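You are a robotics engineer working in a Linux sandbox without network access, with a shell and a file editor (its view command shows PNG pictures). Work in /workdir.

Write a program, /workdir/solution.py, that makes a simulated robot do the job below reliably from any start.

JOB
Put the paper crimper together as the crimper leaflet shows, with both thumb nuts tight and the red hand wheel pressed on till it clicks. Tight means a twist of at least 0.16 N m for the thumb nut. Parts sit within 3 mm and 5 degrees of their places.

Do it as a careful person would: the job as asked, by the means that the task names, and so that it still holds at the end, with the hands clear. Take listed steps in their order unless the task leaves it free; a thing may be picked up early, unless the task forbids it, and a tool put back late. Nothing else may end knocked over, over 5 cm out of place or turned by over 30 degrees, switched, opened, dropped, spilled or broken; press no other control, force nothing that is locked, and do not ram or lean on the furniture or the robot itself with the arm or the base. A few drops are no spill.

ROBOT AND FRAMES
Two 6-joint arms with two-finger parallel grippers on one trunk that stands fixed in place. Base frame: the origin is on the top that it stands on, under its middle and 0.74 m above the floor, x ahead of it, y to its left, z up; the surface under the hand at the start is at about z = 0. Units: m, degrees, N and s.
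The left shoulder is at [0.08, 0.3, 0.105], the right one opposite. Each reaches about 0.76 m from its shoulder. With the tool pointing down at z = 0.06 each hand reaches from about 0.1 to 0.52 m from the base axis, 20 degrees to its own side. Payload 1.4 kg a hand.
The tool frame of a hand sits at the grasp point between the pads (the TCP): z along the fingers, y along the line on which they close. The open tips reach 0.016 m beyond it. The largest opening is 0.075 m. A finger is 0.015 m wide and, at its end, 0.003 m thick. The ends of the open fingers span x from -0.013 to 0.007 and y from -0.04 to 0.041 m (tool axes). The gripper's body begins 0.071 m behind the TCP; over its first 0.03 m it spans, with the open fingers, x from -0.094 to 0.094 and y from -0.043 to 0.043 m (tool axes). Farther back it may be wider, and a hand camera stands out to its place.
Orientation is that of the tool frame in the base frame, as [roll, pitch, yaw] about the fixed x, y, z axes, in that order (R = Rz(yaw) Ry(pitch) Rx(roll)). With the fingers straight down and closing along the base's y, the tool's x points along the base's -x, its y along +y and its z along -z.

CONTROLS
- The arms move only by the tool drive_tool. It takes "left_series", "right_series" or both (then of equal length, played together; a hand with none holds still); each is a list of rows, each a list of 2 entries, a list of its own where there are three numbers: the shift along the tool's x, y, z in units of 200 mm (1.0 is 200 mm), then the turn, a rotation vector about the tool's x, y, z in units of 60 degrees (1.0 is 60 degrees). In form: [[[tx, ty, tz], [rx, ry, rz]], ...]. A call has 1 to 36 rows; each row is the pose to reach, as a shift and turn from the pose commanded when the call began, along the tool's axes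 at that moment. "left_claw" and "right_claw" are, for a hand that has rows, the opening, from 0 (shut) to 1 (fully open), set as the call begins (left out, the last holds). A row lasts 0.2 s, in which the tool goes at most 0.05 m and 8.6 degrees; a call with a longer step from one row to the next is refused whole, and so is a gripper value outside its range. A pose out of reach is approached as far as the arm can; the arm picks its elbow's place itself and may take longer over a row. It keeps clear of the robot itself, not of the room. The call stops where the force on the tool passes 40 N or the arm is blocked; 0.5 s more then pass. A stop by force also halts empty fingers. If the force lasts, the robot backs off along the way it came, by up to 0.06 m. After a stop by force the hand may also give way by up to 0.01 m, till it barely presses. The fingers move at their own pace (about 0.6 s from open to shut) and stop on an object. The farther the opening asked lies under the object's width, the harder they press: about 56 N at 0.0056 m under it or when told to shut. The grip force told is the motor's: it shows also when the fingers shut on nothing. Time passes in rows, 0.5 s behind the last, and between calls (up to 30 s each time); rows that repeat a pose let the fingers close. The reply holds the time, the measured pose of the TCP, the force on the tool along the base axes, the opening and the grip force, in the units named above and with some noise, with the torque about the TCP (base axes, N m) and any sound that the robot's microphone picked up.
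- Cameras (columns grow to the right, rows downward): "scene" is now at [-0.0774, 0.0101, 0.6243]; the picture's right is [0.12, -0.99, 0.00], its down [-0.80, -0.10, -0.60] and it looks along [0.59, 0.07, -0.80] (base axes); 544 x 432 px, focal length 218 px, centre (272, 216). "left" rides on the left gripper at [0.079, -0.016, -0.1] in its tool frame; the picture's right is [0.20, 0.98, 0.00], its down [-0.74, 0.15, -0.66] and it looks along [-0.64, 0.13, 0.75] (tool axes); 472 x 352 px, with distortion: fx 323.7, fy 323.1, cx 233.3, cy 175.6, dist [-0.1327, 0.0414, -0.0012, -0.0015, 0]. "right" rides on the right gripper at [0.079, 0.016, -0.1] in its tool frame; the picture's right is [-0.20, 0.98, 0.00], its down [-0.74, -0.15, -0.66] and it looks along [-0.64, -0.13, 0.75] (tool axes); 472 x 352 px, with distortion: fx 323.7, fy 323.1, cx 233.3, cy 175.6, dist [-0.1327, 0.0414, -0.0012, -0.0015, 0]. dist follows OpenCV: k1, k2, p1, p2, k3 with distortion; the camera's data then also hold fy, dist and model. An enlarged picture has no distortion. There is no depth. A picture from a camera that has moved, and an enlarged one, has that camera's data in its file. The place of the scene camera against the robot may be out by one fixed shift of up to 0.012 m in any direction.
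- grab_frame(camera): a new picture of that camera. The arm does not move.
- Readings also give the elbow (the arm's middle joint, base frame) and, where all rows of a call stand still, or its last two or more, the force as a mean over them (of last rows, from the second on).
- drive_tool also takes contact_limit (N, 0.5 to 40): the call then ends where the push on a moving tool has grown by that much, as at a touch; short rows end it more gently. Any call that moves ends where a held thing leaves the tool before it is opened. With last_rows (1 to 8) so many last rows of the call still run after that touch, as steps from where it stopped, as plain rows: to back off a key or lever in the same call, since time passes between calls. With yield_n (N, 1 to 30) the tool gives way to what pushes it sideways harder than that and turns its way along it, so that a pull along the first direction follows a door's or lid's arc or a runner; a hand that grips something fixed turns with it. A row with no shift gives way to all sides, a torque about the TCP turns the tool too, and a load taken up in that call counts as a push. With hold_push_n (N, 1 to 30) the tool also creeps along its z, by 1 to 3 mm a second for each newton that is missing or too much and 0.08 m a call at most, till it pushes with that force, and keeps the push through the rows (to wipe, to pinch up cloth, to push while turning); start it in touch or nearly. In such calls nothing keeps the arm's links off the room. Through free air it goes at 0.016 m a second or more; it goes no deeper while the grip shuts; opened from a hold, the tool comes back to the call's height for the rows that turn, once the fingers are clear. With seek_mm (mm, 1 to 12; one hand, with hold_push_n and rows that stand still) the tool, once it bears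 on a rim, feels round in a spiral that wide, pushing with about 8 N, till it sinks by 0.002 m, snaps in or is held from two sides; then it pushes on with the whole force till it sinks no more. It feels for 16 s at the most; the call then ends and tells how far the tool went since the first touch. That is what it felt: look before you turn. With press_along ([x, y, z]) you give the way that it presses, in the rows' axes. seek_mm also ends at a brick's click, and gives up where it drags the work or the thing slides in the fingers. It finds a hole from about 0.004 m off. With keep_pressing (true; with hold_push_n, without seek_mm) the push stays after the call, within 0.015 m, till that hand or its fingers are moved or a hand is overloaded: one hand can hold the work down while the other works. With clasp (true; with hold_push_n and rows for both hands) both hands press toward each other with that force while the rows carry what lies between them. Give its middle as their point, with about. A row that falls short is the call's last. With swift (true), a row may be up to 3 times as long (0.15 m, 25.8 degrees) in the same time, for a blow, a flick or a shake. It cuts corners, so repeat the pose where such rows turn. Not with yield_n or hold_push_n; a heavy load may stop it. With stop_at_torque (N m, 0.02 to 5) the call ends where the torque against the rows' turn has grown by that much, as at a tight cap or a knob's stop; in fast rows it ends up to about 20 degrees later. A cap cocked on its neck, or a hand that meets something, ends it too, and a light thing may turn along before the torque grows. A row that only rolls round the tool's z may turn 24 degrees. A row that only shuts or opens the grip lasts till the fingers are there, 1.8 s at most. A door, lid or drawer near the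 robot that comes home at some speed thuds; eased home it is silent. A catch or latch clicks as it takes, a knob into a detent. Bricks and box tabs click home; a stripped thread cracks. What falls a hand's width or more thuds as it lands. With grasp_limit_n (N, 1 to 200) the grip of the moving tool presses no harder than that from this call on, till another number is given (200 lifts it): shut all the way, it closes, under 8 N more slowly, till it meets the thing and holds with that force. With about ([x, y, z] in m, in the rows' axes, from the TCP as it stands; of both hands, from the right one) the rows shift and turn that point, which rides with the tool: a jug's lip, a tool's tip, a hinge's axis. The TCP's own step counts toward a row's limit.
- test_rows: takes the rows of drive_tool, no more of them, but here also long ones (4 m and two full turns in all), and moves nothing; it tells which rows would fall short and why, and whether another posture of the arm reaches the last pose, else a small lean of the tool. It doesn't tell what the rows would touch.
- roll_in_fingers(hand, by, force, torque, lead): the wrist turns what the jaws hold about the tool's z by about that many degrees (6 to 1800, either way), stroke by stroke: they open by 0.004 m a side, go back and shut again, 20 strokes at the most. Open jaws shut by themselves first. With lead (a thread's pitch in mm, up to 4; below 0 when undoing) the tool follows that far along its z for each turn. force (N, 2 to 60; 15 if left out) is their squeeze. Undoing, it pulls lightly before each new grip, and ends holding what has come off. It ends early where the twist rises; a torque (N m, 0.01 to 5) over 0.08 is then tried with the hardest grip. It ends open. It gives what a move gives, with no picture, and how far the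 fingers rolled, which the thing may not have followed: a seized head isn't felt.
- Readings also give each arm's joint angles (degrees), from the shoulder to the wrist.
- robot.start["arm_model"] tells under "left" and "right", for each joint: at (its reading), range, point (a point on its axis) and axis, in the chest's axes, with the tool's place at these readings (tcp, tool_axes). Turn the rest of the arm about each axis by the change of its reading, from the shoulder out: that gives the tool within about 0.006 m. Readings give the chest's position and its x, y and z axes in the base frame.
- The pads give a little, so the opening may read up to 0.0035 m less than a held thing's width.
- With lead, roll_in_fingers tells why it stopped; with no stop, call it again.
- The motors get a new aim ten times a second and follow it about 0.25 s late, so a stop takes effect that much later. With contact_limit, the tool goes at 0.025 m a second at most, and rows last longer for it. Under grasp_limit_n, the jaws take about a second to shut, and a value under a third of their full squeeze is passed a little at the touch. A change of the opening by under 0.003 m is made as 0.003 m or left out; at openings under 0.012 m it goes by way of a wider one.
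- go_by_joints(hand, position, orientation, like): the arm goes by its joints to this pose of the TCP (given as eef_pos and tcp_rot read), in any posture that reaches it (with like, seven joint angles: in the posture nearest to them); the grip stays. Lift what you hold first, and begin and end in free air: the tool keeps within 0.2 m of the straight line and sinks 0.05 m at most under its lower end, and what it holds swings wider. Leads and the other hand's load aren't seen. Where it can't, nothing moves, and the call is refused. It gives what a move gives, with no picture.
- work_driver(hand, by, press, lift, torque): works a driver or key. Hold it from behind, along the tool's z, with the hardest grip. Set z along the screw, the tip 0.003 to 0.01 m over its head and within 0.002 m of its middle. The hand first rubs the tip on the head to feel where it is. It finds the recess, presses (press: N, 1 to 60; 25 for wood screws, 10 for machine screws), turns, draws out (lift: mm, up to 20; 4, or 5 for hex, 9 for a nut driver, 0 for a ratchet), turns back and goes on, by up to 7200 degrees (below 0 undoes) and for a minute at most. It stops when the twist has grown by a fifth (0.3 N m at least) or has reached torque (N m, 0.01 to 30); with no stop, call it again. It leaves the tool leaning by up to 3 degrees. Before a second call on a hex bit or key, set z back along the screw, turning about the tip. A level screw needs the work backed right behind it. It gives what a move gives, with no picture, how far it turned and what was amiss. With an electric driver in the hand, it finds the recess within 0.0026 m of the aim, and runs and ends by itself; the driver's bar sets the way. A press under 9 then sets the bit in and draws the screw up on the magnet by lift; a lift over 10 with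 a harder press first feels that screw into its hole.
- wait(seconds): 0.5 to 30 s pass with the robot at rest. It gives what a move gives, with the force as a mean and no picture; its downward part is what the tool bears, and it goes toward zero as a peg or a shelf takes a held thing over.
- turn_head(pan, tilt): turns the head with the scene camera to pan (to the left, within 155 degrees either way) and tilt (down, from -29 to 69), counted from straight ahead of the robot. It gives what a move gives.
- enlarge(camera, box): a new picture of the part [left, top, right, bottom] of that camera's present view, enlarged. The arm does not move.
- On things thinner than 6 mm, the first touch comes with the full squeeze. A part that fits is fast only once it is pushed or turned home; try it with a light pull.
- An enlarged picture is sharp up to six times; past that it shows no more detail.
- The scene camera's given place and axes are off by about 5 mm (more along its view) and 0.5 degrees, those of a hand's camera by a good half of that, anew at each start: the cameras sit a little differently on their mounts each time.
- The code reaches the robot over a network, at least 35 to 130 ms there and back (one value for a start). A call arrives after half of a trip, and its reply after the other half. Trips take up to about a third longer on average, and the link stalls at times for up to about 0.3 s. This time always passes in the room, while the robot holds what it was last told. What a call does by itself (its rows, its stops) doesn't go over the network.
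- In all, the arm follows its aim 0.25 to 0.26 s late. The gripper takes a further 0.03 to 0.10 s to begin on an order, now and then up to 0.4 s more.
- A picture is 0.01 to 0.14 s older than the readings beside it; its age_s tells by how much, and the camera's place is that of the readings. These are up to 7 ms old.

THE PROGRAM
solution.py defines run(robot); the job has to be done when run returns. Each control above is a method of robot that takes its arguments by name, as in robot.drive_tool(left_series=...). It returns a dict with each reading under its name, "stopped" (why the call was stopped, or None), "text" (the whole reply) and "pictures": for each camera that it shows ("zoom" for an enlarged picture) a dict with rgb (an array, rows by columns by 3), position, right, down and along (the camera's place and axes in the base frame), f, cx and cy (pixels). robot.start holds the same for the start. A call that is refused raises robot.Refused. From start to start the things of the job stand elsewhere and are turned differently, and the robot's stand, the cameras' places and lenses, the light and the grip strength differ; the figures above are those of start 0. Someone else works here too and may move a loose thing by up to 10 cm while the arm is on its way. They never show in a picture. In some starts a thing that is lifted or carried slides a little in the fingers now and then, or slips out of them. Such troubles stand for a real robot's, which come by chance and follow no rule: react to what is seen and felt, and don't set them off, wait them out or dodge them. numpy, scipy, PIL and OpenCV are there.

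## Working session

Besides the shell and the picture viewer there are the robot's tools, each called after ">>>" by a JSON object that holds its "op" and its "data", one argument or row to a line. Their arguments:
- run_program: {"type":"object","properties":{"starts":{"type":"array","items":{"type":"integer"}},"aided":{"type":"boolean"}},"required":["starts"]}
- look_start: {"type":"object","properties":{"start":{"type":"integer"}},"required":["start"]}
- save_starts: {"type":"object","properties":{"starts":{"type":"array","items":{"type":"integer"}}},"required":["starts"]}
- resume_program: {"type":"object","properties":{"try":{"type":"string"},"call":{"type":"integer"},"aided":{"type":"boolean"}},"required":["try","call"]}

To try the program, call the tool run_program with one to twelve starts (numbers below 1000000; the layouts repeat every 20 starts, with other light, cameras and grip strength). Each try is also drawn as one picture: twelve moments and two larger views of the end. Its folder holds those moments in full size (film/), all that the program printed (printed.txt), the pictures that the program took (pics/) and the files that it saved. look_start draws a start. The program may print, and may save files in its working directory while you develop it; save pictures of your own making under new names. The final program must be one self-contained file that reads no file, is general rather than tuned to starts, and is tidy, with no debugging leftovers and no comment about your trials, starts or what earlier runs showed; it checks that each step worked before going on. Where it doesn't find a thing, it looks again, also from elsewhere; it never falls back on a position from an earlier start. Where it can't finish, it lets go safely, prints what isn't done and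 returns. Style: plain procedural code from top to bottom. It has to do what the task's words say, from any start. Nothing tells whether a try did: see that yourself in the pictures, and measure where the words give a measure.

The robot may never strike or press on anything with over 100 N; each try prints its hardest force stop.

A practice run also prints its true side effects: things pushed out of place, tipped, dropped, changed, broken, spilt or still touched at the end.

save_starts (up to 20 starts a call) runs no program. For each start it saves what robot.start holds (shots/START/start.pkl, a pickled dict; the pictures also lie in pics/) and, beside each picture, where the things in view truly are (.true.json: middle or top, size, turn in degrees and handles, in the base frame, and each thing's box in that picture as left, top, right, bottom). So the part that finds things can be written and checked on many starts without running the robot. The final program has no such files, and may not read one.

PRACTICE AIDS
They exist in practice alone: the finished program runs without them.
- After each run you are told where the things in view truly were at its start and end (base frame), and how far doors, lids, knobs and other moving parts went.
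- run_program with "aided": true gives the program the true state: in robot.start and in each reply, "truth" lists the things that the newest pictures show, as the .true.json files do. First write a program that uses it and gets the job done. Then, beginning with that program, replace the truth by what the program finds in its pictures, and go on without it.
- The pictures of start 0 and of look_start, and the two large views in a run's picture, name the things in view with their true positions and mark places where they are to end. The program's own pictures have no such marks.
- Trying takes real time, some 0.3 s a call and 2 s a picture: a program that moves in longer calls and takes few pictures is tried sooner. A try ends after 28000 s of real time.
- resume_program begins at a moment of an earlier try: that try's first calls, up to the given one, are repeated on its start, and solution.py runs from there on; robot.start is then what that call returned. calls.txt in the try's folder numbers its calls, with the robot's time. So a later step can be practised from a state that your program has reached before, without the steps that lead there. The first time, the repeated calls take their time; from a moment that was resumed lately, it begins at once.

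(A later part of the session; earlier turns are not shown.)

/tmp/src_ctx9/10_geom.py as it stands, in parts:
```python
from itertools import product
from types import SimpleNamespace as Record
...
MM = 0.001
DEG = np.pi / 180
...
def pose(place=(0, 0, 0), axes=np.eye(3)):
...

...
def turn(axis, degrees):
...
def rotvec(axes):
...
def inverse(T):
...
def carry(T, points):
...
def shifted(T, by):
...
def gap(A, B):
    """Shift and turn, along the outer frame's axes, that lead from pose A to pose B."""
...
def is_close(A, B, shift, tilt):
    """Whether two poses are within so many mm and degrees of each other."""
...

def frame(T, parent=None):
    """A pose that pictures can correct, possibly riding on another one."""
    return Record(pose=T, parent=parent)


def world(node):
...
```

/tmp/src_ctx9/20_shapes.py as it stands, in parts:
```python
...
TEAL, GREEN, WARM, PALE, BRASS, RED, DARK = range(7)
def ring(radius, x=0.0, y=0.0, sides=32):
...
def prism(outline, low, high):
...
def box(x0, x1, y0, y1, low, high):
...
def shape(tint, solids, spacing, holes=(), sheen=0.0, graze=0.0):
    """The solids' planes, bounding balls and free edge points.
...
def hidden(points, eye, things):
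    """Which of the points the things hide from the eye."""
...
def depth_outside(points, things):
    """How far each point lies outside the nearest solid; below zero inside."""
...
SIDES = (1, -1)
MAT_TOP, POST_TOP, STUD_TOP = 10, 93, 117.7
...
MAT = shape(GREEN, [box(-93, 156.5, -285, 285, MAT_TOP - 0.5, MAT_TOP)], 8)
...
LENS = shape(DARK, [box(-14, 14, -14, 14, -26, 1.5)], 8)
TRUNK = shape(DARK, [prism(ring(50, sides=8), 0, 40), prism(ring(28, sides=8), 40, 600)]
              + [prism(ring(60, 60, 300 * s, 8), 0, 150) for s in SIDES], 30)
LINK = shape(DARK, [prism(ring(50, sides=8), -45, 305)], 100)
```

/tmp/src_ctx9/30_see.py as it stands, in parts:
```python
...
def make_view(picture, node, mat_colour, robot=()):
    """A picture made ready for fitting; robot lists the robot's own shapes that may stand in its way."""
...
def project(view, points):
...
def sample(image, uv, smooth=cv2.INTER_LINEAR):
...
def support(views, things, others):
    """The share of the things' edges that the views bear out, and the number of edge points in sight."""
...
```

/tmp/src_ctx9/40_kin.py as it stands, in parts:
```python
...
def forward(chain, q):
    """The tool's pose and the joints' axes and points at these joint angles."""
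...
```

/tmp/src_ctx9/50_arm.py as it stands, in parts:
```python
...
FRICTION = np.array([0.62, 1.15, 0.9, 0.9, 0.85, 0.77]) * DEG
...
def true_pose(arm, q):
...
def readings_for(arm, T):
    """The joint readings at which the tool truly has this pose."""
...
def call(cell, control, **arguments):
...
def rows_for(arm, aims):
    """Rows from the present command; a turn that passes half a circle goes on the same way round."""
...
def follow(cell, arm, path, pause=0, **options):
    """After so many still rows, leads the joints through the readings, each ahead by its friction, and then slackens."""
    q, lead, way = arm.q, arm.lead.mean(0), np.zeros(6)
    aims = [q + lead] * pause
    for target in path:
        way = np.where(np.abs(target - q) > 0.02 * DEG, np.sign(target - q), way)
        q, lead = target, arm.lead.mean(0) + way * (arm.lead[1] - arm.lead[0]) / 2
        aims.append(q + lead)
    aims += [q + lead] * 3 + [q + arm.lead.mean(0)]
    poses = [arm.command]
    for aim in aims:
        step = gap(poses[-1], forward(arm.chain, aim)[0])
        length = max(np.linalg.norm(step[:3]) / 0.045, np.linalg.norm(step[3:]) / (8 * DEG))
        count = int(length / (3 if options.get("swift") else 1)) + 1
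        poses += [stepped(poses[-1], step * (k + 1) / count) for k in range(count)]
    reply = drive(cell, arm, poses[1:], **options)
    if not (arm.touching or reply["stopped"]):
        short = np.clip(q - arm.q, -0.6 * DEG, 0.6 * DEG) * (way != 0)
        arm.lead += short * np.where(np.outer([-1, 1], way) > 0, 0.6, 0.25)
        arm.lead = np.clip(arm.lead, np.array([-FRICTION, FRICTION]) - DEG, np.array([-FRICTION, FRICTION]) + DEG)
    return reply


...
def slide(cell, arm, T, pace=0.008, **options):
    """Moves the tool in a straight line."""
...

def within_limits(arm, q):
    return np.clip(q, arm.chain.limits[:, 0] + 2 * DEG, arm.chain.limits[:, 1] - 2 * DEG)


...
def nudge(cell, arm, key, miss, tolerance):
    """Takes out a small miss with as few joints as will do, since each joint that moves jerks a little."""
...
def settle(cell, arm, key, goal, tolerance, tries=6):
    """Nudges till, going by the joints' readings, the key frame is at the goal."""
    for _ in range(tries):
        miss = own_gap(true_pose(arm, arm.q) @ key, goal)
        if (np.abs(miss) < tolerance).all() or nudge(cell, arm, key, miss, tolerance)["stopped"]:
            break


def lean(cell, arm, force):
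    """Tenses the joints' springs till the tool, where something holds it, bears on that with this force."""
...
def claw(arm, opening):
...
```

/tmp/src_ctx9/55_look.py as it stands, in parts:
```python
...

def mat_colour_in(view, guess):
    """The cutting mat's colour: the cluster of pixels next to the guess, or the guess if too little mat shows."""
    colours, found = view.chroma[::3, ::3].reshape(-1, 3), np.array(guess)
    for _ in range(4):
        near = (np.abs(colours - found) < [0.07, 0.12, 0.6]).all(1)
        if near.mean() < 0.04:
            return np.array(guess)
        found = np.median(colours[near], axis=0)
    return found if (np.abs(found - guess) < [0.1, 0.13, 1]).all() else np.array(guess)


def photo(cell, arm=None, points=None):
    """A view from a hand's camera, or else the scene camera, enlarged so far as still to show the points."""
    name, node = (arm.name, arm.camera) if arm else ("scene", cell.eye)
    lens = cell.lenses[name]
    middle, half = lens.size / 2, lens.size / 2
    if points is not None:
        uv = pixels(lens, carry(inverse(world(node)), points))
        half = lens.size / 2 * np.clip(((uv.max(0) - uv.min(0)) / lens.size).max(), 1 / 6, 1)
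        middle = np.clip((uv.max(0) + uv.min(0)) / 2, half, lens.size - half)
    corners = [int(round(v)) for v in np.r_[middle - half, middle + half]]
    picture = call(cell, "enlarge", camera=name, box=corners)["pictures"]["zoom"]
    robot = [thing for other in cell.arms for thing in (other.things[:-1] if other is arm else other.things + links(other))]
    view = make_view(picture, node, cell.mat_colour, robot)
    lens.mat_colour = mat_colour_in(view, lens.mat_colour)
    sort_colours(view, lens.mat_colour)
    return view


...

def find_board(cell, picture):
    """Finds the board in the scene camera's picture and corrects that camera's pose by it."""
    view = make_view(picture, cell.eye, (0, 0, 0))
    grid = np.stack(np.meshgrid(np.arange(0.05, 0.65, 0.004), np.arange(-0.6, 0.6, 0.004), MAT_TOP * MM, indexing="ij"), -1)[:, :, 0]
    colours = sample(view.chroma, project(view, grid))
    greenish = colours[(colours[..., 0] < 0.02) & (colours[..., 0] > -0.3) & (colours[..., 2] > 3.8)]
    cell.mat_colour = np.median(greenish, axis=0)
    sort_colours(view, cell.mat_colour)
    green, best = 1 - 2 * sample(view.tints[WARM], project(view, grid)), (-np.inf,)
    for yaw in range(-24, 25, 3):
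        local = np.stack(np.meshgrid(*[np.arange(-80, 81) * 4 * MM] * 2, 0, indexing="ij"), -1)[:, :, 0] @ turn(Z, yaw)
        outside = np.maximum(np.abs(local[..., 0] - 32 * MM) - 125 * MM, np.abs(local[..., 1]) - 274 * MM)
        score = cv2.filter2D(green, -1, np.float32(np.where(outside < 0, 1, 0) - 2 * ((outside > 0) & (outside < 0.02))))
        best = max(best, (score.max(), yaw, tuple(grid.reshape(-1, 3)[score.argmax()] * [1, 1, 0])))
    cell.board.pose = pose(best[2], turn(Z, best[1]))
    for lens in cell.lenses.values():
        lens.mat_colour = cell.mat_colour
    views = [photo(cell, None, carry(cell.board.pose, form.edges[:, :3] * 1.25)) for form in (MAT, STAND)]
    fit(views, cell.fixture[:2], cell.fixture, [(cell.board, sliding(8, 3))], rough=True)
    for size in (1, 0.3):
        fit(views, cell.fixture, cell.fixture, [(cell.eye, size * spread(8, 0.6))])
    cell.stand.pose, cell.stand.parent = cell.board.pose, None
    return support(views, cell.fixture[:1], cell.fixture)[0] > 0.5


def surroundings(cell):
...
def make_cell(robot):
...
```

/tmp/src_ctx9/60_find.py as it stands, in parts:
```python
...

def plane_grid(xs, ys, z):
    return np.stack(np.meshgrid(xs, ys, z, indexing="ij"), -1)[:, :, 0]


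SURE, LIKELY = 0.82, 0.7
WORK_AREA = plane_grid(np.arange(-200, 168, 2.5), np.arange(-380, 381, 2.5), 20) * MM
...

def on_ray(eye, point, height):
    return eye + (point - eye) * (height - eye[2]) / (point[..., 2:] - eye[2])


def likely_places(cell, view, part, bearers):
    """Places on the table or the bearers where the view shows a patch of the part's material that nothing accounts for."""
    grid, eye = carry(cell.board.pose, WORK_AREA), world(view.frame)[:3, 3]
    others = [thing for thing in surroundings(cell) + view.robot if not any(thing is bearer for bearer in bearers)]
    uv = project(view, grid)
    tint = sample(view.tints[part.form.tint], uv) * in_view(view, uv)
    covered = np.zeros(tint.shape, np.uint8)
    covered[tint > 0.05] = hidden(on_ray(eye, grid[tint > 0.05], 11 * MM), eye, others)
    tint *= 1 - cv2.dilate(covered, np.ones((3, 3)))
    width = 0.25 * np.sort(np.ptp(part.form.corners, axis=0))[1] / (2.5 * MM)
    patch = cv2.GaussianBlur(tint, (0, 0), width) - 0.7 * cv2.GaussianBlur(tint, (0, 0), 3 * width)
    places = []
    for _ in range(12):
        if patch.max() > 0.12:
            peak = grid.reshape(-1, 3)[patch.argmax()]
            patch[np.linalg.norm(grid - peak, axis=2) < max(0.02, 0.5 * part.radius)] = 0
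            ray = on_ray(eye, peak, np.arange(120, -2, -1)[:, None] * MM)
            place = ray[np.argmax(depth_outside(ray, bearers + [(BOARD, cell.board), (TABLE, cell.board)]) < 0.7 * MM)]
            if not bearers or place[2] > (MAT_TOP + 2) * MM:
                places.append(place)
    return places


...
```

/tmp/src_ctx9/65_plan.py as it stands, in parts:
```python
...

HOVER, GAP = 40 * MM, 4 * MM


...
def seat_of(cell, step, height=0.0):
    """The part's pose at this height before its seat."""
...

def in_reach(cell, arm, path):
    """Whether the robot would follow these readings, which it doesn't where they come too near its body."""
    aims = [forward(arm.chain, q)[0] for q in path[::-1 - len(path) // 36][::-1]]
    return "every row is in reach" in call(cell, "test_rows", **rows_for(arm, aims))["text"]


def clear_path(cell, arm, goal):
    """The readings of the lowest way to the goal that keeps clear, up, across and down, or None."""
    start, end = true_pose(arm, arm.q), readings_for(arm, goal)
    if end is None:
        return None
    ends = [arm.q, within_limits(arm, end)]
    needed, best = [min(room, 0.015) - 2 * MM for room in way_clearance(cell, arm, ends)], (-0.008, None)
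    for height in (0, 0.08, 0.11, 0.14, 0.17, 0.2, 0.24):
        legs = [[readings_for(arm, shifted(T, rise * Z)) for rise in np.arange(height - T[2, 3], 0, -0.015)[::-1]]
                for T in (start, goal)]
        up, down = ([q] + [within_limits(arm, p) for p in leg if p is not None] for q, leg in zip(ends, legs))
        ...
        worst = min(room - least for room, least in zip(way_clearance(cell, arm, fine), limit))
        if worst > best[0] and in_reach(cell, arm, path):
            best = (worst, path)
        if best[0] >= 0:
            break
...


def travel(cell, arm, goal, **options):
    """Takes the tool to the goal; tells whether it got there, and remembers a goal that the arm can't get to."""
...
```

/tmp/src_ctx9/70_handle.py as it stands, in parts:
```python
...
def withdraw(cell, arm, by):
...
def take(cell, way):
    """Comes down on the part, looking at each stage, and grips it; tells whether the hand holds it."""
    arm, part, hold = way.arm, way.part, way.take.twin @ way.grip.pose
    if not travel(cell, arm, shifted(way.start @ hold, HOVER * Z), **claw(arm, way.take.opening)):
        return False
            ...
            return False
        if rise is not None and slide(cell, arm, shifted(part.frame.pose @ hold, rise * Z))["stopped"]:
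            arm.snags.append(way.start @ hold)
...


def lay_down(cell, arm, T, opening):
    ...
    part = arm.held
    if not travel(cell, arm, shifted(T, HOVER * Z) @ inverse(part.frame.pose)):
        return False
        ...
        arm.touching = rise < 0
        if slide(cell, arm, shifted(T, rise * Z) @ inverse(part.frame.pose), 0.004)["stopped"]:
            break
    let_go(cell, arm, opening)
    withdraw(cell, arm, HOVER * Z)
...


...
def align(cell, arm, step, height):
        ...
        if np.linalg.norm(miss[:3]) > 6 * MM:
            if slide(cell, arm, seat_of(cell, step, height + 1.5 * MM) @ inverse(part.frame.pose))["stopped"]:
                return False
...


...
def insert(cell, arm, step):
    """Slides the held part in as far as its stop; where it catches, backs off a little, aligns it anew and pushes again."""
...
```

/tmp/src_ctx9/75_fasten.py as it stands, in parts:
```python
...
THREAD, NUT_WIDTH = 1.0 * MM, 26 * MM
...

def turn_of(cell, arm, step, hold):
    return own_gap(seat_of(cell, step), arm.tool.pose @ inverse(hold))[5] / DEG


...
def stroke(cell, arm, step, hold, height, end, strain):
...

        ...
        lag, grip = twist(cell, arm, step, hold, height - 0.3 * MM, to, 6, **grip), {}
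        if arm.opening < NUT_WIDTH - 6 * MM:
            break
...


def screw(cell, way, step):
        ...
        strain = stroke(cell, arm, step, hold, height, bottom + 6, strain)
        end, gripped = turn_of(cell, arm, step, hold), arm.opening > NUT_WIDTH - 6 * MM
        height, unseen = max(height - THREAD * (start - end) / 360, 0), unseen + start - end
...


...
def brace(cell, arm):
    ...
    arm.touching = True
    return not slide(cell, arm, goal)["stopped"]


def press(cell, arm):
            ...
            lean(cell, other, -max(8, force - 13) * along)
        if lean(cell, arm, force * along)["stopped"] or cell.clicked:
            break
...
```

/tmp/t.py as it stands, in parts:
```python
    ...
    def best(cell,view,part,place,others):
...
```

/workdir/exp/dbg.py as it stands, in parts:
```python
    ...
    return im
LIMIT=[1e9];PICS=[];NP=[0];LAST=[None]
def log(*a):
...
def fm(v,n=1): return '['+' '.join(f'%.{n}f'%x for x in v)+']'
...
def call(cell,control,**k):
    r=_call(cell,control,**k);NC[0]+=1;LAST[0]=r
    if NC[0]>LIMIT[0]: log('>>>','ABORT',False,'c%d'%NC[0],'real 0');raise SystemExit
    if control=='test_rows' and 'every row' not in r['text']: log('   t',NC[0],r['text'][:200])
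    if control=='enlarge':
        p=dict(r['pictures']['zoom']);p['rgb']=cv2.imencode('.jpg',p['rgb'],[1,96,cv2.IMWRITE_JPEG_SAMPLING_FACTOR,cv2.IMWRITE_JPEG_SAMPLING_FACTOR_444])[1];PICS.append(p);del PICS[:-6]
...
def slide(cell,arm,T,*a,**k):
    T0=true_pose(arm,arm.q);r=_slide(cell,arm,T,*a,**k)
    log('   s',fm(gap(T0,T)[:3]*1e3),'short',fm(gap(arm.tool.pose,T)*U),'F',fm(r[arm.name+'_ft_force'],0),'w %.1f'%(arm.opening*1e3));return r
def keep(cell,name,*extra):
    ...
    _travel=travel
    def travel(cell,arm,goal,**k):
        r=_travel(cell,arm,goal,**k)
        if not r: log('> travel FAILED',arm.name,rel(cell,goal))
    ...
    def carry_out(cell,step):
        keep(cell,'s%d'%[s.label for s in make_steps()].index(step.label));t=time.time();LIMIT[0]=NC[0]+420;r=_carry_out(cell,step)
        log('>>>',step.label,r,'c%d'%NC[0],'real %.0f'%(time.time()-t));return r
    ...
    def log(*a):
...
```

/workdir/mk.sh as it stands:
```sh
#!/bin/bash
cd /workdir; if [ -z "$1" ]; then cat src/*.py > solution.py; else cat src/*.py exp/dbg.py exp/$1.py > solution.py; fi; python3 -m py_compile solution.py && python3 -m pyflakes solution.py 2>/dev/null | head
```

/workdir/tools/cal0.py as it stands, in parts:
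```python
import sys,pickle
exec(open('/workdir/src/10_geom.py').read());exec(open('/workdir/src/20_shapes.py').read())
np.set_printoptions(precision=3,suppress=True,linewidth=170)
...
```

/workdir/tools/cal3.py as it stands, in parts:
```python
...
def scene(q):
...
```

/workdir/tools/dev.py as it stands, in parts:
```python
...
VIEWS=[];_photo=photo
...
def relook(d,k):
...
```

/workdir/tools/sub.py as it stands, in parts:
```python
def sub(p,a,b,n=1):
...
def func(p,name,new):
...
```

```bash
cd /workdir && cat tools/sub.py && cat > /tmp/ed.py <<'EOF'
exec(open('/workdir/tools/sub.py').read())
A='src/50_arm.py'
func(A,'drive','''def in_reach(cell, arm, aims):
    """Whether the robot would follow these commanded poses, which it doesn't where they come too near its body."""
    return "every row is in reach" in call(cell, "test_rows", **rows_for(arm, aims))["text"]


def restate(cell, arm):
    """A stop leaves the robot's command a little in doubt; a move by joints to the present pose sets it anew."""
    T = arm.command = arm.reading
    with suppress(cell.robot.Refused):
        call(cell, "go_by_joints", hand=arm.name, position=list(T[:3, 3]), like=list(np.insert(arm.q / DEG, 2, 0)),
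             orientation=list(Rotation.from_matrix(T[:3, :3]).as_euler("xyz", degrees=True)))


def drive(cell, arm, aims, **options):
    """Sends the commanded poses as rows and keeps track of the command; tells whether all of them were played."""
    for first in range(0, len(aims), 36):
        batch = aims[first:first + 36]
        if batch[-1] is not arm.command and not in_reach(cell, arm, batch):
            return False
        reply = call(cell, "drive_tool", **rows_for(arm, batch), **options)
        arm.command = batch[-1]
        if reply["stopped"] or "out of reach" in reply["text"]:
            restate(cell, arm)
            return False
    return True
''')
sub(A,'''        step = gap(poses[-1], forward(arm.chain, aim)[0])
''','''        step = gap(poses[-1], forward(arm.chain, within_limits(arm, aim, 0.4))[0])
''')
sub(A,'''    reply = drive(cell, arm, poses[1:], **options)
    if not (arm.touching or reply["stopped"]):''','''    done = drive(cell, arm, poses[1:], **options)
    if done and not arm.touching:''')
sub(A,'''np.array([-FRICTION, FRICTION]) + DEG)
    return reply''','''np.array([-FRICTION, FRICTION]) + DEG)
    return done''')
sub(A,'''def within_limits(arm, q):
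    return np.clip(q, arm.chain.limits[:, 0] + 2 * DEG, arm.chain.limits[:, 1] - 2 * DEG)''','''def within_limits(arm, q, margin=2):
    return np.clip(q, arm.chain.limits[:, 0] + margin * DEG, arm.chain.limits[:, 1] - margin * DEG)''')
sub(A,'or nudge(cell, arm, key, miss, tolerance)["stopped"]:','or not nudge(cell, arm, key, miss, tolerance):')
sub('src/10_geom.py','from itertools import product','from contextlib import suppress\nfrom itertools import product')
P='src/65_plan.py'
s=open(P).read();i=s.index('def in_reach');j=s.index('def clear_path');open(P,'w').write(s[:i]+s[j:])
sub(P,'''def clear_path(cell, arm, goal):
    """The readings of the lowest way to the goal that keeps clear, up, across and down, or None."""
    start, end = true_pose(arm, arm.q), readings_for(arm, goal)
    if end is None:
        return None''','''def clear_path(cell, arm, goal, onward):
    """The readings of the lowest way to the goal that keeps clear, up, across and down, or None.

    The arm must also be able to go on from there by the onward shift.
    """
    start, end, last = true_pose(arm, arm.q), readings_for(arm, goal), readings_for(arm, shifted(goal, onward))
    if end is None or last is None:
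        return None''')
sub(P,'''        if worst > best[0] and in_reach(cell, arm, path):
''','''        aims = [forward(arm.chain, q)[0] for q in path[::-1 - len(path) // 35][::-1] + [within_limits(arm, last)]]
        if worst > best[0] and in_reach(cell, arm, aims):
''')
func(P,'travel','''def travel(cell, arm, goal, onward=0, **options):
    """Takes the tool to the goal; tells whether it got there, and remembers a goal that the arm can't get to."""
    path = clear_path(cell, arm, goal, onward)
    arrived = bool(path) and follow(cell, arm, path, **options) and is_close(arm.tool.pose, goal, 20, 8)
    arm.snags += [goal] * (not arrived)
    return arrived
''')
H='src/70_handle.py'
sub(H,'HOVER * Z), **claw(arm, way.take.opening)):','HOVER * Z), DESCENT, **claw(arm, way.take.opening)):')
sub(H,'''and slide(cell, arm, shifted(part.frame.pose @ hold, rise * Z))["stopped"]:''','''and not slide(cell, arm, shifted(part.frame.pose @ hold, rise * Z)):''')
sub(H,'''shifted(T, HOVER * Z) @ inverse(part.frame.pose)):''','''shifted(T, HOVER * Z) @ inverse(part.frame.pose), DESCENT):''')
sub(H,'''        if slide(cell, arm, shifted(T, rise * Z) @ inverse(part.frame.pose), 0.004)["stopped"]:
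            break
''','''        if not slide(cell, arm, shifted(T, rise * Z) @ inverse(part.frame.pose), 0.004):
            break
    if world(part.frame)[2, 3] > T[2, 3] + 0.01:
        withdraw(cell, arm, 0.02 * Z)
        return False
''')
sub(H,'''            if slide(cell, arm, seat_of(cell, step, height + 1.5 * MM) @ inverse(part.frame.pose))["stopped"]:''','''            if not slide(cell, arm, seat_of(cell, step, height + 1.5 * MM) @ inverse(part.frame.pose)):''')
sub(P,'HOVER, GAP = 40 * MM, 4 * MM','HOVER, GAP = 40 * MM, 4 * MM\nDESCENT = -(HOVER + 8 * MM) * Z')
F='src/75_fasten.py'
sub(F,'return not slide(cell, arm, goal)["stopped"]','return slide(cell, arm, goal)')
sub(F,'if lean(cell, arm, force * along)["stopped"] or cell.clicked:','if not lean(cell, arm, force * along) or cell.clicked:')
sub(F,'if arm.opening < NUT_WIDTH - 6 * MM:','if not grips_nut(arm):')
sub(F,'arm.opening > NUT_WIDTH - 6 * MM','grips_nut(arm)')
sub(F,'def turn_of(','def grips_nut(arm):\n    return abs(arm.opening - NUT_WIDTH) < 5 * MM\n\n\ndef turn_of(')
sub('src/20_shapes.py','''TRUNK = shape(DARK, [prism(ring(50, sides=8), 0, 40), prism(ring(28, sides=8), 40, 600)]
              + [prism(ring(60, 60, 300 * s, 8), 0, 150) for s in SIDES], 30)''','''TRUNK = shape(DARK, [box(-50, 66, -300, 300, 0, 100), prism(ring(28, sides=8), 100, 600)]
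              + [prism(ring(75, 60, 300 * s, 12), 0, 160) for s in SIDES], 30)''')
D='exp/dbg.py'
sub(D,"fm(r[arm.name+'_ft_force'],0),'w %.1f'","fm(LASTD[0][arm.name+'_ft_force'],0),'' if r else 'NOT','w %.1f'")
sub(D,"NC[0]+=1;LAST[0]=r","NC[0]+=1\n    if control=='drive_tool': LAST[0]=LASTD[0]=r\n    if 'out of reach' in r.get('text',''): log('   ! out of reach',NC[0])\n    if control=='go_by_joints': log('   ! restate',NC[0])")
sub(D,"LAST=[None]","LAST=[None];LASTD=[None]")
sub(D,"def travel(cell,arm,goal,**k):\n        r=_travel(cell,arm,goal,**k)","def travel(cell,arm,goal,*a,**k):\n        r=_travel(cell,arm,goal,*a,**k)")
sub(D,"NC[0]+420","NC[0]+600")
EOF
python3 /tmp/ed.py && grep -n 'stopped' src/*.py; ./mk.sh e0; cat tools/find_test.py tools/plan_test.py
```

```text
def sub(p,a,b,n=1):
    s=open('/workdir/src/'+p).read();assert a in s,(p,a);open('/workdir/src/'+p,'w').write(s.replace(a,b) if n==0 else s.replace(a,b,n))
def func(p,name,new):
    import re
    s=open('/workdir/src/'+p).read();m=re.search(r'^def %s\(.*?(?=^\S|\Z)'%name,s,re.S|re.M);assert m,name
    old=m.group(0);tail=old[len(old.rstrip('\n')):]
    open('/workdir/src/'+p,'w').write(s.replace(old,(new.strip('\n')+tail) if new.strip() else ''))
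import sys;sys.path.insert(0,'/workdir/tools')
from dev import *
def test(n):
    m=Mosaic(n);cell=m.cell;cell.room.insert(0,(CHOCKS,cell.stand));cell.stand.parent=None;t=time.time()
    survey(cell,cell.parts);s=[t for t in m.truth if t['name']=='crimper stand'][0]['centre'];o='%d t%.0f'%(n,time.time()-t)
    for p in cell.parts:
        if not p.known: o+=' | %s MISSING'%p.name;continue
        W=inverse(cell.stand.pose)@p.frame.pose;c=carry(W,(p.form.corners.min(0)+p.form.corners.max(0))/2)
        t=min([t for t in m.truth if t['name']==p.name],key=lambda t:np.linalg.norm(np.array(t['centre'])-[s[0],s[1],0]-c))
        o+=' | %s %s t%.0f/%d'%(p.name[-3:],fm((c-np.array(t['centre'])+[s[0],s[1],0])*1e3,0),angle(W[:3,2],Z),t['tilt']) 
    return o+'\n'
if __name__=='__main__':
    from multiprocessing import Pool
    print(''.join(Pool(2).map(test,[1,4,6,10,12,13,14,15,16,18])))
import sys;sys.path.insert(0,'/workdir/tools')
from dev import *
cell0,_,_,_=loads(open('/workdir/runs/013_start18/s0.pkl','rb').read())
def test(n):
    m=Mosaic(n);cell=m.cell;cell.room.insert(0,(CHOCKS,cell.stand));cell.stand.parent=None
    for a in cell.arms: a.errors[6:9]=np.r_[cell.stand.pose[:2,3],0]-np.r_[[t for t in m.truth if t['name']=='crimper stand'][0]['centre'][:2],0]
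    survey(cell,cell.parts);o=''
    for step in make_steps()[:int(__import__("os").environ.get("N",4))]:
        parts=[p for p in cell.parts if p.name==step.name and p.known and not p.placed]
        for k in range(4):
            t=time.time();way=choose(cell,step,parts)
            if not way: o+='\n  %d %s NONE %d'%(n,step.label,len(parts));break
            A=world(way.part.frame)@way.take.twin@way.grip.pose;B=way.goal@way.put.twin@way.grip.pose
            hp=lambda T:'%.0f/%.0f'%(np.arctan2(-T[0,1],T[1,1])/DEG,np.arctan2(-T[2,0],-T[2,2])/DEG)
            o+='\n  %d %-12s %s c%.1f w%.0f %s>%s op %.0f %.0f t%.0f'%(n,step.label[:12],way.arm.name[0],way.cost,way.grip.width*1e3,hp(A),hp(B),(way.take.opening-way.grip.width)*1e3,(way.put.opening-way.grip.width)*1e3,time.time()-t)
            way.part.frame.pose=way.goal
            if way.direct: way.part.placed=True;break
            o+=' stage '+fm(carry(inverse(cell.stand.pose),way.goal[:3,3])*1e3,0)
    return o
if __name__=='__main__':
    from multiprocessing import Pool
    print(''.join(Pool(2).map(test,[int(a) for a in sys.argv[1:]])))Traceback (most recent call last):
  File "/tmp/ed.py", line 3, in <module>
    func(A,'drive','''def in_reach(cell, arm, aims):
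    ~~~~^^^^^^^^^^^^^^^^^^^^^^^^^^^^^^^^^^^^^^^^^^^^
        """Whether the robot would follow these commanded poses, which it doesn't where they come too near its body."""
        ^^^^^^^^^^^^^^^^^^^^^^^^^^^^^^^^^^^^^^^^^^^^^^^^^^^^^^^^^^^^^^^^^^^^^^^^^^^^^^^^^^^^^^^^^^^^^^^^^^^^^^^^^^^^^^^
    ...<22 lines>...
        return True
        ^^^^^^^^^^^
    ''')
    ^^^^
  File "<string>", line 5, in func
FileNotFoundError: [Errno 2] No such file or directory: '/workdir/src/src/50_arm.py'
```

```bash
cd /workdir && sed -i "s#open('/workdir/src/'+p#open(where(p)#g" tools/sub.py && cat >> tools/sub.py <<'EOF'
def where(p): return '/workdir/'+p if '/' in p else '/workdir/src/'+p
EOF
python3 /tmp/ed.py && grep -n 'stopped' src/*.py; ./mk.sh e0; export OMP_NUM_THREADS=1 OPENBLAS_NUM_THREADS=1; sed -i 's#cell.room.insert(0,(CHOCKS,cell.stand));#cell.room.insert(0,(CHOCKS,cell.stand));cell.room[-1]=(TRUNK,frame(np.eye(4)));#' tools/plan_test.py; (N=4 timeout 570 python3 tools/plan_test.py 6 12 13 14 15 16 2>&1 | grep -v roller)
```

```text
src/50_arm.py:130:        if reply["stopped"] or "out of reach" in reply["text"]:

  6 driving roll l c2.5 w27 -90/25>-90/25 op 16 16 t0
  6 left pressur l c3.0 w14 0/15>0/15 op 16 16 t1
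  6 right pressu l c22.6 w46 17/-5>30/-5 op 16 11 t42 stage [-50 120 17]
  6 right pressu l c14.7 w46 -150/-35>-90/55 op 16 16 t1
  12 driving roll l c2.6 w27 -90/25>-90/25 op 16 16 t0
  12 left pressur l c21.9 w46 4/5>-90/5 op 16 16 t49 stage [-10 200 17]
  12 left pressur l c15.4 w46 90/-30>-90/60 op 16 16 t2
  12 right pressu l c22.7 w46 7/10>-90/10 op 16 16 t25 stage [-10 200 17]
  12 right pressu l c15.7 w46 90/-30>-90/60 op 16 16 t1
  13 driving roll l c2.3 w27 -90/25>-90/25 op 16 16 t0
  13 left pressur l c2.3 w14 -109/15>0/15 op 16 16 t2
  13 right pressu l c6.8 w14 -119/18>-180/-20 op 16 16 t1
  14 driving roll l c2.5 w27 -90/25>-90/25 op 16 16 t0
  14 left pressur r c3.8 w14 -19/25>0/25 op 16 16 t1
  14 right pressu l c22.3 w46 -15/5>-90/5 op 16 16 t34 stage [-10 200 17]
  14 right pressu l c15.7 w46 90/-30>-90/60 op 16 16 t1
  15 driving roll l c2.6 w27 -90/25>-90/25 op 16 16 t0
  15 left pressur r c3.8 w14 -66/25>-0/25 op 16 16 t1
  15 right pressu l c22.1 w46 -150/5>60/5 op 16 16 t39 stage [-50 120 17]
  15 right pressu l c14.8 w46 60/-30>-90/60 op 16 16 t1
  16 driving roll l c2.7 w27 -90/25>-90/25 op 16 16 t0
  16 left pressur l c3.0 w14 -128/15>-0/15 op 16 16 t1
  16 right pressu r c3.7 w14 -42/-13>-0/25 op 16 16 t0
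```

```bash
cd /workdir && export OMP_NUM_THREADS=1 OPENBLAS_NUM_THREADS=1; cat > tools/board_test.py <<'EOF'
import sys;sys.path.insert(0,'/workdir/tools')
from dev import *
import os
class Fake:
    def __init__(s,n):
        s.start=pickle.load(open(f'/workdir/shots/{n}/start.pkl','rb'))
        s.truth=json.load(open(glob.glob(f'/workdir/shots/{n}/pics/*scene.true.json')[0]))['things']
    def enlarge(s,camera,box):
        p=dict(s.start['pictures'][camera]);W=p['rgb'].shape[1];k=W/(box[2]-box[0]);c=p['rgb'][box[1]:box[3],box[0]:box[2]]
        p['rgb']=cv2.resize(c,None,fx=k,fy=k,interpolation=cv2.INTER_CUBIC);p['f']*=k;p['cx']=(p['cx']-box[0])*k;p['cy']=(p['cy']-box[1])*k
        return {'pictures':{'zoom':p}}
def test(n):
    r=Fake(n);cell=make_cell(r);s=[t for t in r.truth if t['name']=='crimper stand'][0]['centre']
    view=make_view(r.start['pictures']['scene'],cell.eye,(0,0,0))
    g=plane_grid(np.arange(-80,140,4),np.arange(-260,260,4),10)*MM+[s[0],s[1],0]
    true=np.median(sample(view.chroma,project(view,g)).reshape(-1,3),0)
    G=plane_grid(np.arange(0.05,0.65,0.004),np.arange(-0.6,0.6,0.004),MAT_TOP*MM);T=np.median(sample(view.chroma,project(view,G)).reshape(-1,3),0)
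    ok=find_board(cell,r.start['pictures']['scene'])
    sp=[support(VIEWS[-2:],[th],cell.fixture)[0] for th in cell.fixture[:2]]
    return '%3d %s'%(n,ok)+' true '+fm(true,2)+' -T '+fm(true-T,2)+' found-true '+fm(cell.mat_colour-true,2)+' pos '+fm((cell.board.pose[:2,3]-s[:2])*1e3,0)+' yaw %.0f'%(rotvec(cell.board.pose[:3,:3])[2]/DEG)+' sup '+fm(sp,2)
if __name__=='__main__':
    from multiprocessing import Pool
    print('\n'.join(Pool(2).map(test,[int(a) for a in sys.argv[1:]] or sorted(int(d) for d in os.listdir('/workdir/shots')))))
EOF
cat > /tmp/ed.py <<'EOF'
exec(open('/workdir/tools/sub.py').read())
sub('55_look.py','''    grid = np.stack(np.meshgrid(np.arange(0.05, 0.65, 0.004), np.arange(-0.6, 0.6, 0.004), MAT_TOP * MM, indexing="ij"), -1)[:, :, 0]
    colours = sample(view.chroma, project(view, grid))
    greenish = colours[(colours[..., 0] < 0.02) & (colours[..., 0] > -0.3) & (colours[..., 2] > 3.8)]
    cell.mat_colour = np.median(greenish, axis=0)
''','''    grid = plane_grid(np.arange(50, 650, 4), np.arange(-600, 600, 4), MAT_TOP) * MM
    colours = sample(view.chroma, project(view, grid)).reshape(-1, 3)
    red, _, light = (colours - np.median(colours, axis=0)).T
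    greener = colours[(red > -0.45) & (red < -0.15) & (light > -1)]
    if len(greener) < 1000:
        return False
    cell.mat_colour = np.median(greener, axis=0)
''')
sub('55_look.py','''np.stack(np.meshgrid(*[np.arange(-80, 81) * 4 * MM] * 2, 0, indexing="ij"), -1)[:, :, 0] @ turn(Z, yaw)''','''plane_grid(*[np.arange(-80, 81) * 4 * MM] * 2, 0) @ turn(Z, yaw)''')
s=open('src/60_find.py').read();i=s.index('def plane_grid');j=s.index('SURE, LIKELY');f=s[i:j];open('src/60_find.py','w').write(s[:i]+s[j:])
sub('55_look.py','def find_board',f+'def find_board')
EOF
python3 /tmp/ed.py; timeout 570 python3 tools/board_test.py
```

```text
  0 True true [-0.10 -0.13 4.57] -T [-0.26 0.03 -0.37] found-true [-0.00 -0.01 0.01] pos [8 6] yaw 0 sup [0.81 0.66]
  1 True true [-0.09 -0.12 4.56] -T [-0.26 0.04 -0.39] found-true [-0.00 -0.01 -0.00] pos [10 -1] yaw -0 sup [0.78 0.73]
  2 True true [-0.13 -0.14 4.50] -T [-0.26 0.02 -0.34] found-true [-0.00 -0.01 0.01] pos [-13 -2] yaw -0 sup [0.78 0.76]
  3 True true [-0.17 -0.08 4.48] -T [-0.26 0.03 -0.35] found-true [-0.00 -0.01 -0.03] pos [-13 -14] yaw -0 sup [0.76 0.76]
  4 True true [-0.21 -0.04 4.62] -T [-0.26 0.03 -0.36] found-true [0.00 -0.00 -0.01] pos [-1 -7] yaw 0 sup [0.77 0.77]
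  5 True true [-0.15 -0.11 4.70] -T [-0.26 0.02 -0.34] found-true [-0.00 -0.01 0.01] pos [3 7] yaw -0 sup [0.82 0.71]
  6 True true [-0.11 -0.13 4.57] -T [-0.26 0.03 -0.33] found-true [-0.00 -0.01 -0.01] pos [-14 -0] yaw 0 sup [0.79 0.90]
  7 True true [-0.14 -0.12 4.65] -T [-0.26 0.04 -0.35] found-true [0.00 -0.01 -0.01] pos [0 9] yaw 0 sup [0.78 0.75]
  8 True true [-0.13 -0.10 4.60] -T [-0.26 0.03 -0.36] found-true [-0.00 -0.01 -0.02] pos [11 5] yaw 0 sup [0.78 0.72]
  9 True true [-0.05 -0.16 4.54] -T [-0.26 0.03 -0.34] found-true [-0.00 -0.01 -0.02] pos [-4 -6] yaw -0 sup [0.81 0.74]
 10 True true [-0.16 -0.13 4.59] -T [-0.26 0.02 -0.31] found-true [-0.00 -0.01 0.01] pos [8 -7] yaw -0 sup [0.83 0.87]
 11 True true [-0.17 -0.04 4.62] -T [-0.25 0.03 -0.36] found-true [-0.00 -0.00 -0.01] pos [3 6] yaw -0 sup [0.81 0.81]
 12 True true [-0.10 -0.18 4.65] -T [-0.25 0.03 -0.32] found-true [0.00 -0.01 -0.02] pos [7 7] yaw -0 sup [0.78 0.80]
 13 True true [-0.13 -0.10 4.63] -T [-0.25 0.01 -0.33] found-true [-0.00 -0.01 -0.01] pos [1 -3] yaw 0 sup [0.82 0.83]
 14 True true [-0.12 -0.11 4.52] -T [-0.26 0.03 -0.35] found-true [0.00 -0.01 -0.01] pos [2 7] yaw 0 sup [0.78 0.83]
 15 True true [-0.12 -0.08 4.47] -T [-0.27 0.03 -0.38] found-true [0.00 -0.01 -0.01] pos [6 -5] yaw -0 sup [0.81 0.76]
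 16 True true [-0.14 -0.11 4.67] -T [-0.25 0.04 -0.37] found-true [-0.00 -0.01 -0.02] pos [11 -11] yaw -0 sup [0.77 0.79]
 17 True true [-0.13 -0.13 4.75] -T [-0.24 0.03 -0.37] found-true [-0.00 -0.01 -0.02] pos [7 -0] yaw -0 sup [0.75 0.73]
 18 True true [-0.19 -0.06 4.58] -T [-0.25 0.03 -0.39] found-true [0.00 -0.01 -0.00] pos [-6 -1] yaw 0 sup [0.77 0.81]
 19 True true [-0.15 -0.12 4.57] -T [-0.27 0.03 -0.39] found-true [0.00 -0.01 -0.02] pos [2 -7] yaw -1 sup [0.72 0.71]
 33 True true [-0.24 -0.02 4.50] -T [-0.26 0.01 -0.38] found-true [0.00 -0.00 -0.00] pos [5 -1] yaw 1 sup [0.80 0.73]
100 True true [-0.20 -0.09 4.68] -T [-0.26 0.02 -0.35] found-true [-0.00 -0.01 0.01] pos [-3 -2] yaw -0 sup [0.81 0.82]
101 True true [-0.20 -0.02 4.60] -T [-0.26 0.03 -0.37] found-true [-0.00 -0.01 0.00] pos [8 -3] yaw -0 sup [0.80 0.81]
102 True true [-0.12 -0.11 4.73] -T [-0.24 0.02 -0.36] found-true [-0.00 -0.01 0.01] pos [7 -8] yaw 0 sup [0.80 0.82]
103 True true [-0.12 -0.16 4.58] -T [-0.26 0.04 -0.37] found-true [0.00 -0.01 -0.03] pos [-0 -3] yaw 0 sup [0.77 0.64]
104 True true [-0.14 -0.08 4.42] -T [-0.28 0.03 -0.39] found-true [0.00 -0.01 -0.00] pos [-7 -10] yaw 0 sup [0.80 0.83]
105 True true [-0.14 -0.11 4.60] -T [-0.26 0.03 -0.35] found-true [-0.00 -0.01 0.01] pos [6 8] yaw -0 sup [0.80 0.82]
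106 True true [-0.19 -0.12 4.63] -T [-0.26 0.03 -0.32] found-true [0.00 -0.01 -0.01] pos [-5 2] yaw 0 sup [0.78 0.79]
107 True true [-0.19 -0.04 4.23] -T [-0.28 0.04 -0.34] found-true [0.00 -0.00 -0.01] pos [3 7] yaw -0 sup [0.78 0.78]
108 True true [-0.10 -0.14 4.38] -T [-0.25 0.03 -0.35] found-true [-0.00 -0.01 -0.02] pos [-8 3] yaw 0 sup [0.79 0.70]
109 True true [-0.14 -0.10 4.56] -T [-0.26 0.02 -0.32] found-true [-0.00 -0.01 -0.02] pos [-0 6] yaw -0 sup [0.78 0.71]
110 True true [-0.14 -0.12 4.66] -T [-0.26 0.02 -0.35] found-true [-0.00 -0.01 0.02] pos [-5 -5] yaw -0 sup [0.82 0.88]
111 True true [-0.15 -0.11 4.47] -T [-0.26 0.03 -0.33] found-true [0.00 -0.01 -0.01] pos [-7 5] yaw -0 sup [0.78 0.70]
112 True true [-0.12 -0.16 4.61] -T [-0.26 0.04 -0.33] found-true [0.00 -0.01 -0.01] pos [2 0] yaw 0 sup [0.80 0.80]
113 True true [-0.20 -0.04 4.48] -T [-0.27 0.01 -0.30] found-true [0.00 -0.00 -0.00] pos [7 -8] yaw 0 sup [0.81 0.86]
114 True true [-0.19 -0.06 4.65] -T [-0.25 0.02 -0.39] found-true [-0.00 -0.01 -0.01] pos [5 10] yaw -0 sup [0.74 0.82]
115 True true [-0.17 -0.10 4.57] -T [-0.26 0.03 -0.31] found-true [0.00 -0.01 -0.02] pos [3 -7] yaw -0 sup [0.79 0.78]
116 True true [-0.16 -0.09 4.61] -T [-0.26 0.03 -0.37] found-true [-0.00 -0.01 -0.02] pos [7 6] yaw -0 sup [0.81 0.79]
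117 True true [-0.13 -0.10 4.63] -T [-0.25 0.03 -0.39] found-true [-0.00 -0.01 -0.01] pos [5 -9] yaw -0 sup [0.71 0.59]
118 True true [-0.16 -0.06 4.59] -T [-0.26 0.03 -0.36] found-true [0.00 -0.01 -0.01] pos [-1 -5] yaw -0 sup [0.76 0.82]
119 True true [-0.15 -0.10 4.55] -T [-0.27 0.03 -0.36] found-true [0.00 -0.01 -0.02] pos [2 5] yaw -0 sup [0.79 0.81]
120 True true [-0.17 -0.08 4.81] -T [-0.24 0.01 -0.34] found-true [-0.00 -0.01 0.00] pos [-7 7] yaw 0 sup [0.84 0.68]
121 True true [-0.04 -0.18 4.38] -T [-0.26 0.04 -0.42] found-true [-0.00 -0.01 0.01] pos [-2 2] yaw -0 sup [0.74 0.67]
122 True true [-0.13 -0.11 4.70] -T [-0.26 0.02 -0.34] found-true [-0.00 -0.01 -0.00] pos [3 -6] yaw 0 sup [0.82 0.85]
123 True true [-0.12 -0.09 4.57] -T [-0.27 0.04 -0.33] found-true [0.00 -0.01 -0.03] pos [-4 3] yaw -0 sup [0.75 0.74]
124 True true [-0.15 -0.09 4.58] -T [-0.26 0.03 -0.40] found-true [-0.00 -0.01 -0.01] pos [-2 -10] yaw -0 sup [0.79 0.82]
125 True true [-0.13 -0.08 4.67] -T [-0.26 0.02 -0.37] found-true [-0.00 -0.00 0.01] pos [-1 5] yaw 0 sup [0.80 0.76]
126 True true [-0.24 -0.05 4.52] -T [-0.27 0.03 -0.35] found-true [0.00 -0.01 -0.01] pos [-3 -10] yaw -0 sup [0.82 0.92]
127 True true [-0.14 -0.09 4.56] -T [-0.27 0.04 -0.36] found-true [-0.00 -0.01 -0.01] pos [0 9] yaw -0 sup [0.77 0.82]
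128 True true [-0.12 -0.15 4.67] -T [-0.25 0.04 -0.36] found-true [-0.00 -0.01 -0.02] pos [12 -9] yaw -1 sup [0.77 0.68]
129 True true [-0.11 -0.09 4.60] -T [-0.26 0.04 -0.36] found-true [0.00 -0.01 -0.02] pos [5 7] yaw -0 sup [0.73 0.72]
130 True true [-0.10 -0.16 4.62] -T [-0.27 0.02 -0.30] found-true [-0.00 -0.01 0.02] pos [-4 9] yaw 0 sup [0.82 0.88]
131 True true [-0.10 -0.13 4.69] -T [-0.24 0.03 -0.38] found-true [-0.00 -0.01 -0.01] pos [6 -15] yaw 0 sup [0.76 0.69]
132 True true [-0.16 -0.04 4.73] -T [-0.25 0.02 -0.34] found-true [-0.00 -0.00 -0.01] pos [-9 8] yaw -0 sup [0.75 0.87]
133 True true [-0.14 -0.08 4.62] -T [-0.25 0.02 -0.34] found-true [-0.00 -0.01 -0.01] pos [3 -5] yaw 0 sup [0.81 0.78]
134 True true [-0.11 -0.09 4.62] -T [-0.25 0.03 -0.33] found-true [-0.00 -0.01 -0.01] pos [-12 -8] yaw -0 sup [0.80 0.90]
135 True true [-0.11 -0.11 4.58] -T [-0.25 0.02 -0.33] found-true [-0.00 -0.01 -0.01] pos [-11 1] yaw -0 sup [0.79 0.86]
136 True true [-0.11 -0.09 4.59] -T [-0.26 0.04 -0.37] found-true [-0.00 -0.01 -0.03] pos [10 -7] yaw -0 sup [0.77 0.68]
137 True true [-0.15 -0.07 4.61] -T [-0.25 0.03 -0.39] found-true [-0.00 -0.01 0.00] pos [-11 -11] yaw 0 sup [0.75 0.71]
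138 True true [-0.16 -0.09 4.56] -T [-0.25 0.03 -0.37] found-true [-0.00 -0.00 -0.00] pos [-3 4] yaw -0 sup [0.77 0.84]
```

```bash
cd /workdir && export OMP_NUM_THREADS=1 OPENBLAS_NUM_THREADS=1; cat > /tmp/ed.py <<'EOF'
exec(open('/workdir/tools/sub.py').read())
L='55_look.py'
s=open('src/60_find.py').read();i=s.index('def on_ray');j=s.index('def likely_places');f=s[i:j];open('src/60_find.py','w').write(s[:i]+s[j:])
s=open('src/55_look.py').read();i=s.index('def plane_grid');j=s.index('def find_board');g=s[i:j];open('src/55_look.py','w').write(s[:i]+s[j:])
sub('10_geom.py','def frame(',g+f+'def frame(')
sub(L,'def mat_colour_in(','''def bare_mat_colour(cell, view, guess):
    """The colour of the places where the mat should show, or the guess if they are few."""
    uv, camera = plane_grid(*[np.arange(10, size, 20) for size in view.size], 0).reshape(-1, 3)[:, :2], world(view.frame)
    rays = carry(camera, np.c_[(uv - view.centre) / view.f, np.ones(len(uv))])
    points = on_ray(camera[:3, 3], rays, (MAT_TOP + 1) * MM)
    bare = (rays[:, 2] < camera[2, 3]) & (depth_outside(points, [(MAT, cell.board)]) < 2 * MM)
    bare &= ~hidden(points, camera[:3, 3], surroundings(cell) + view.robot)
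    return np.median(sample(view.chroma, uv[None, bare])[0], axis=0) if bare.mean() > 0.3 else guess


def mat_colour_in(''')
sub(L,'''    lens.mat_colour = mat_colour_in(view, lens.mat_colour)
''','''    lens.mat_colour = mat_colour_in(view, bare_mat_colour(cell, view, lens.mat_colour) if points is None else lens.mat_colour)
''')
sub(L,'return support(views, cell.fixture[:1], cell.fixture)[0] > 0.5','return min(support(views, [thing], cell.fixture)[0] for thing in cell.fixture[:2]) > 0.52')
EOF
python3 /tmp/ed.py; cat > /tmp/t.py <<'EOF'
import sys;sys.path.insert(0,'/workdir/tools')
from dev import *
import dev
_b=dev.bare_mat_colour
def b(cell,view,guess):
    r=_b(cell,view,guess);print('   guess',fm(guess,2),'bare',fm(r,2),'cluster',fm(mat_colour_in(view,r),2),'old',fm(mat_colour_in(view,guess),2));return r
dev.bare_mat_colour=b
for d,ks in (('034_start26',(1,5,12,20,55,56,57,61,62,66)),('034_start34',(1,10,40,60))):
    for k in ks: relook(d,k)
EOF
python3 /tmp/t.py
```

```text
   guess [-0.15 -0.08 4.60] bare [-0.15 -0.08 4.60] cluster [-0.14 -0.08 4.66] old [-0.14 -0.08 4.66]
start26 1 drivi ok 0.96/157 0.96/157 0.94/228 0.97/1236 dT [-0.2 -1.1 -0.2 0.1 -0.1 -0.1] dP [2.0 1.8 -3.3 0.7 0.0 0.1] at [-40.3 200.7 23.3 0.8 0.0 0.2]
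   guess [-0.15 -0.09 4.45] bare [-0.15 -0.09 4.45] cluster [-0.15 -0.09 4.65] old [-0.15 -0.09 4.65]
start26 5 drivi ok 0.96/143 0.93/146 0.95/183 0.97/514 dT [1.5 0.9 0.2 -0.0 -0.0 0.1] dP [0.0 0.1 0.1 0.0 0.0 0.0] at [1.5 1.1 108.7 0.3 2.6 -0.0]
   guess [-0.15 -0.08 4.77] bare [-0.15 -0.08 4.77] cluster [-0.15 -0.09 4.73] old [-0.15 -0.09 4.73]
start26 12 idler ok 0.96/138 0.92/147 0.94/127 0.95/487 dT [-1.7 -1.2 -0.9 0.2 0.0 -0.2] dP [0.0 -1.8 1.9 -0.2 -0.0 -0.1] at [-3.2 1.9 115.9 1.4 -1.9 179.8]
   guess [-0.16 -0.07 4.22] bare [-0.16 -0.07 4.22] cluster [-0.16 -0.09 4.77] old [-0.16 -0.09 4.77]
start26 20 press ok 0.98/126 1.00/130 1.00/11 0.96/279 dT [0.4 -1.0 -0.2 -0.1 -0.0 0.0] dP [-0.3 -0.1 0.1 0.2 -0.1 0.3] at [-0.1 53.1 136.6 0.3 0.4 0.4]
   guess [-0.15 -0.08 4.79] bare [-0.15 -0.08 4.79] cluster [-0.15 -0.09 4.75] old [-0.15 -0.09 4.75]
start26 55 bridg ok 1.00/188 1.00/194 0.91/216 0.75/346 dT [0.3 -0.1 0.1 -0.2 -0.1 0.1] dP [-0.0 0.0 0.1 0.1 -0.0 0.1] at [-0.1 -0.9 107.4 0.2 -0.2 0.0]
   guess [-0.15 -0.08 4.77] bare [-0.15 -0.08 4.77] cluster [-0.15 -0.09 4.71] old [-0.15 -0.09 4.71]
start26 56 bridg ok 0.93/154 0.93/154 0.85/251 0.76/300 dT [-0.2 0.1 0.4 0.1 -0.1 -0.1] dP [-0.6 -0.1 -0.8 0.3 -7.4 0.2] at [-0.6 -0.1 106.2 0.3 -7.4 0.1]
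   guess [-0.15 -0.09 4.77] bare [-0.15 -0.09 4.77] cluster [-0.15 -0.08 4.69] old [-0.15 -0.08 4.69]
start26 57 bridg ok 0.92/148 0.92/148 0.88/244 0.81/302 dT [-0.5 -0.1 0.2 -0.0 0.0 -0.0] dP [0.3 -0.4 -1.0 0.0 -1.1 -0.1] at [-0.2 -0.5 105.3 0.4 -8.4 0.0]
   guess [-0.15 -0.08 4.70] bare [-0.15 -0.08 4.70] cluster [-0.15 -0.09 4.72] old [-0.15 -0.09 4.72]
start26 61 bridg ok 0.92/151 0.92/151 0.88/256 0.75/290 dT [-0.2 -0.1 -0.3 -0.1 -0.0 -0.1] dP [-0.6 0.1 -0.6 0.4 -7.3 0.3] at [-0.7 0.1 106.4 0.4 -7.3 0.3]
   guess [-0.15 -0.09 4.73] bare [-0.15 -0.09 4.73] cluster [-0.15 -0.08 4.73] old [-0.15 -0.08 4.73]
start26 62 bridg ok 0.91/146 0.91/146 0.86/241 0.77/296 dT [-0.8 0.2 0.1 -0.0 0.0 0.1] dP [0.3 -0.3 -0.9 -0.1 -0.7 -0.1] at [-0.2 -0.2 105.5 0.3 -8.0 0.1]
   guess [-0.15 -0.08 4.75] bare [-0.15 -0.08 4.75] cluster [-0.15 -0.09 4.74] old [-0.15 -0.09 4.74]
start26 66 bridg ok 0.99/150 0.99/150 0.98/259 0.76/288 dT [0.2 0.1 0.1 0.0 -0.0 -0.1] dP [-0.1 0.8 0.3 -0.0 -0.2 0.2] at [-0.2 0.8 107.3 -0.0 -0.2 0.1]
   guess [-0.12 -0.15 4.61] bare [-0.12 -0.15 4.61] cluster [-0.11 -0.16 4.73] old [-0.11 -0.16 4.73]
start34 1 drivi ok 0.94/162 0.94/162 0.91/226 0.94/1218 dT [0.7 -1.5 -0.9 0.1 -0.0 -0.2] dP [1.9 2.0 -3.2 0.7 -0.0 0.1] at [-40.7 201.3 23.3 0.8 -0.0 0.1]
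   guess [-0.12 -0.16 4.65] bare [-0.12 -0.16 4.65] cluster [-0.12 -0.16 4.72] old [-0.12 -0.16 4.72]
start34 10 drivi ok 0.96/159 0.93/151 0.98/187 0.95/524 dT [-0.1 -0.0 -0.1 0.0 0.0 0.1] dP [0.0 -0.0 -0.0 0.0 0.0 0.0] at [0.4 -0.2 108.3 -0.2 0.7 0.2]
   guess [-0.16 -0.13 4.49] bare [-0.16 -0.16 4.57] cluster [-0.16 -0.15 4.60] old [-0.16 -0.15 4.60]
start34 40 press ok 1.00/146 1.00/146 0.00/0 0.98/133 dT [1.5 -0.4 0.4 -0.0 0.0 -0.1] dP [-0.0 3.3 0.5 -3.4 0.2 -0.2] at [-12.2 200.3 30.1 2.3 2.8 89.4]
   guess [-0.12 -0.16 4.83] bare [-0.12 -0.16 4.83] cluster [-0.12 -0.16 4.86] old [-0.12 -0.16 4.86]
start34 60 thumb ok 1.00/82 1.00/85 0.93/51 0.92/400 dT [0.5 0.4 0.4 -0.0 -0.1 0.1] dP [0.4 0.0 -0.3 -0.0 0.0 0.0] at [17.9 55.0 129.2 0.1 -0.0 -45.1]
```

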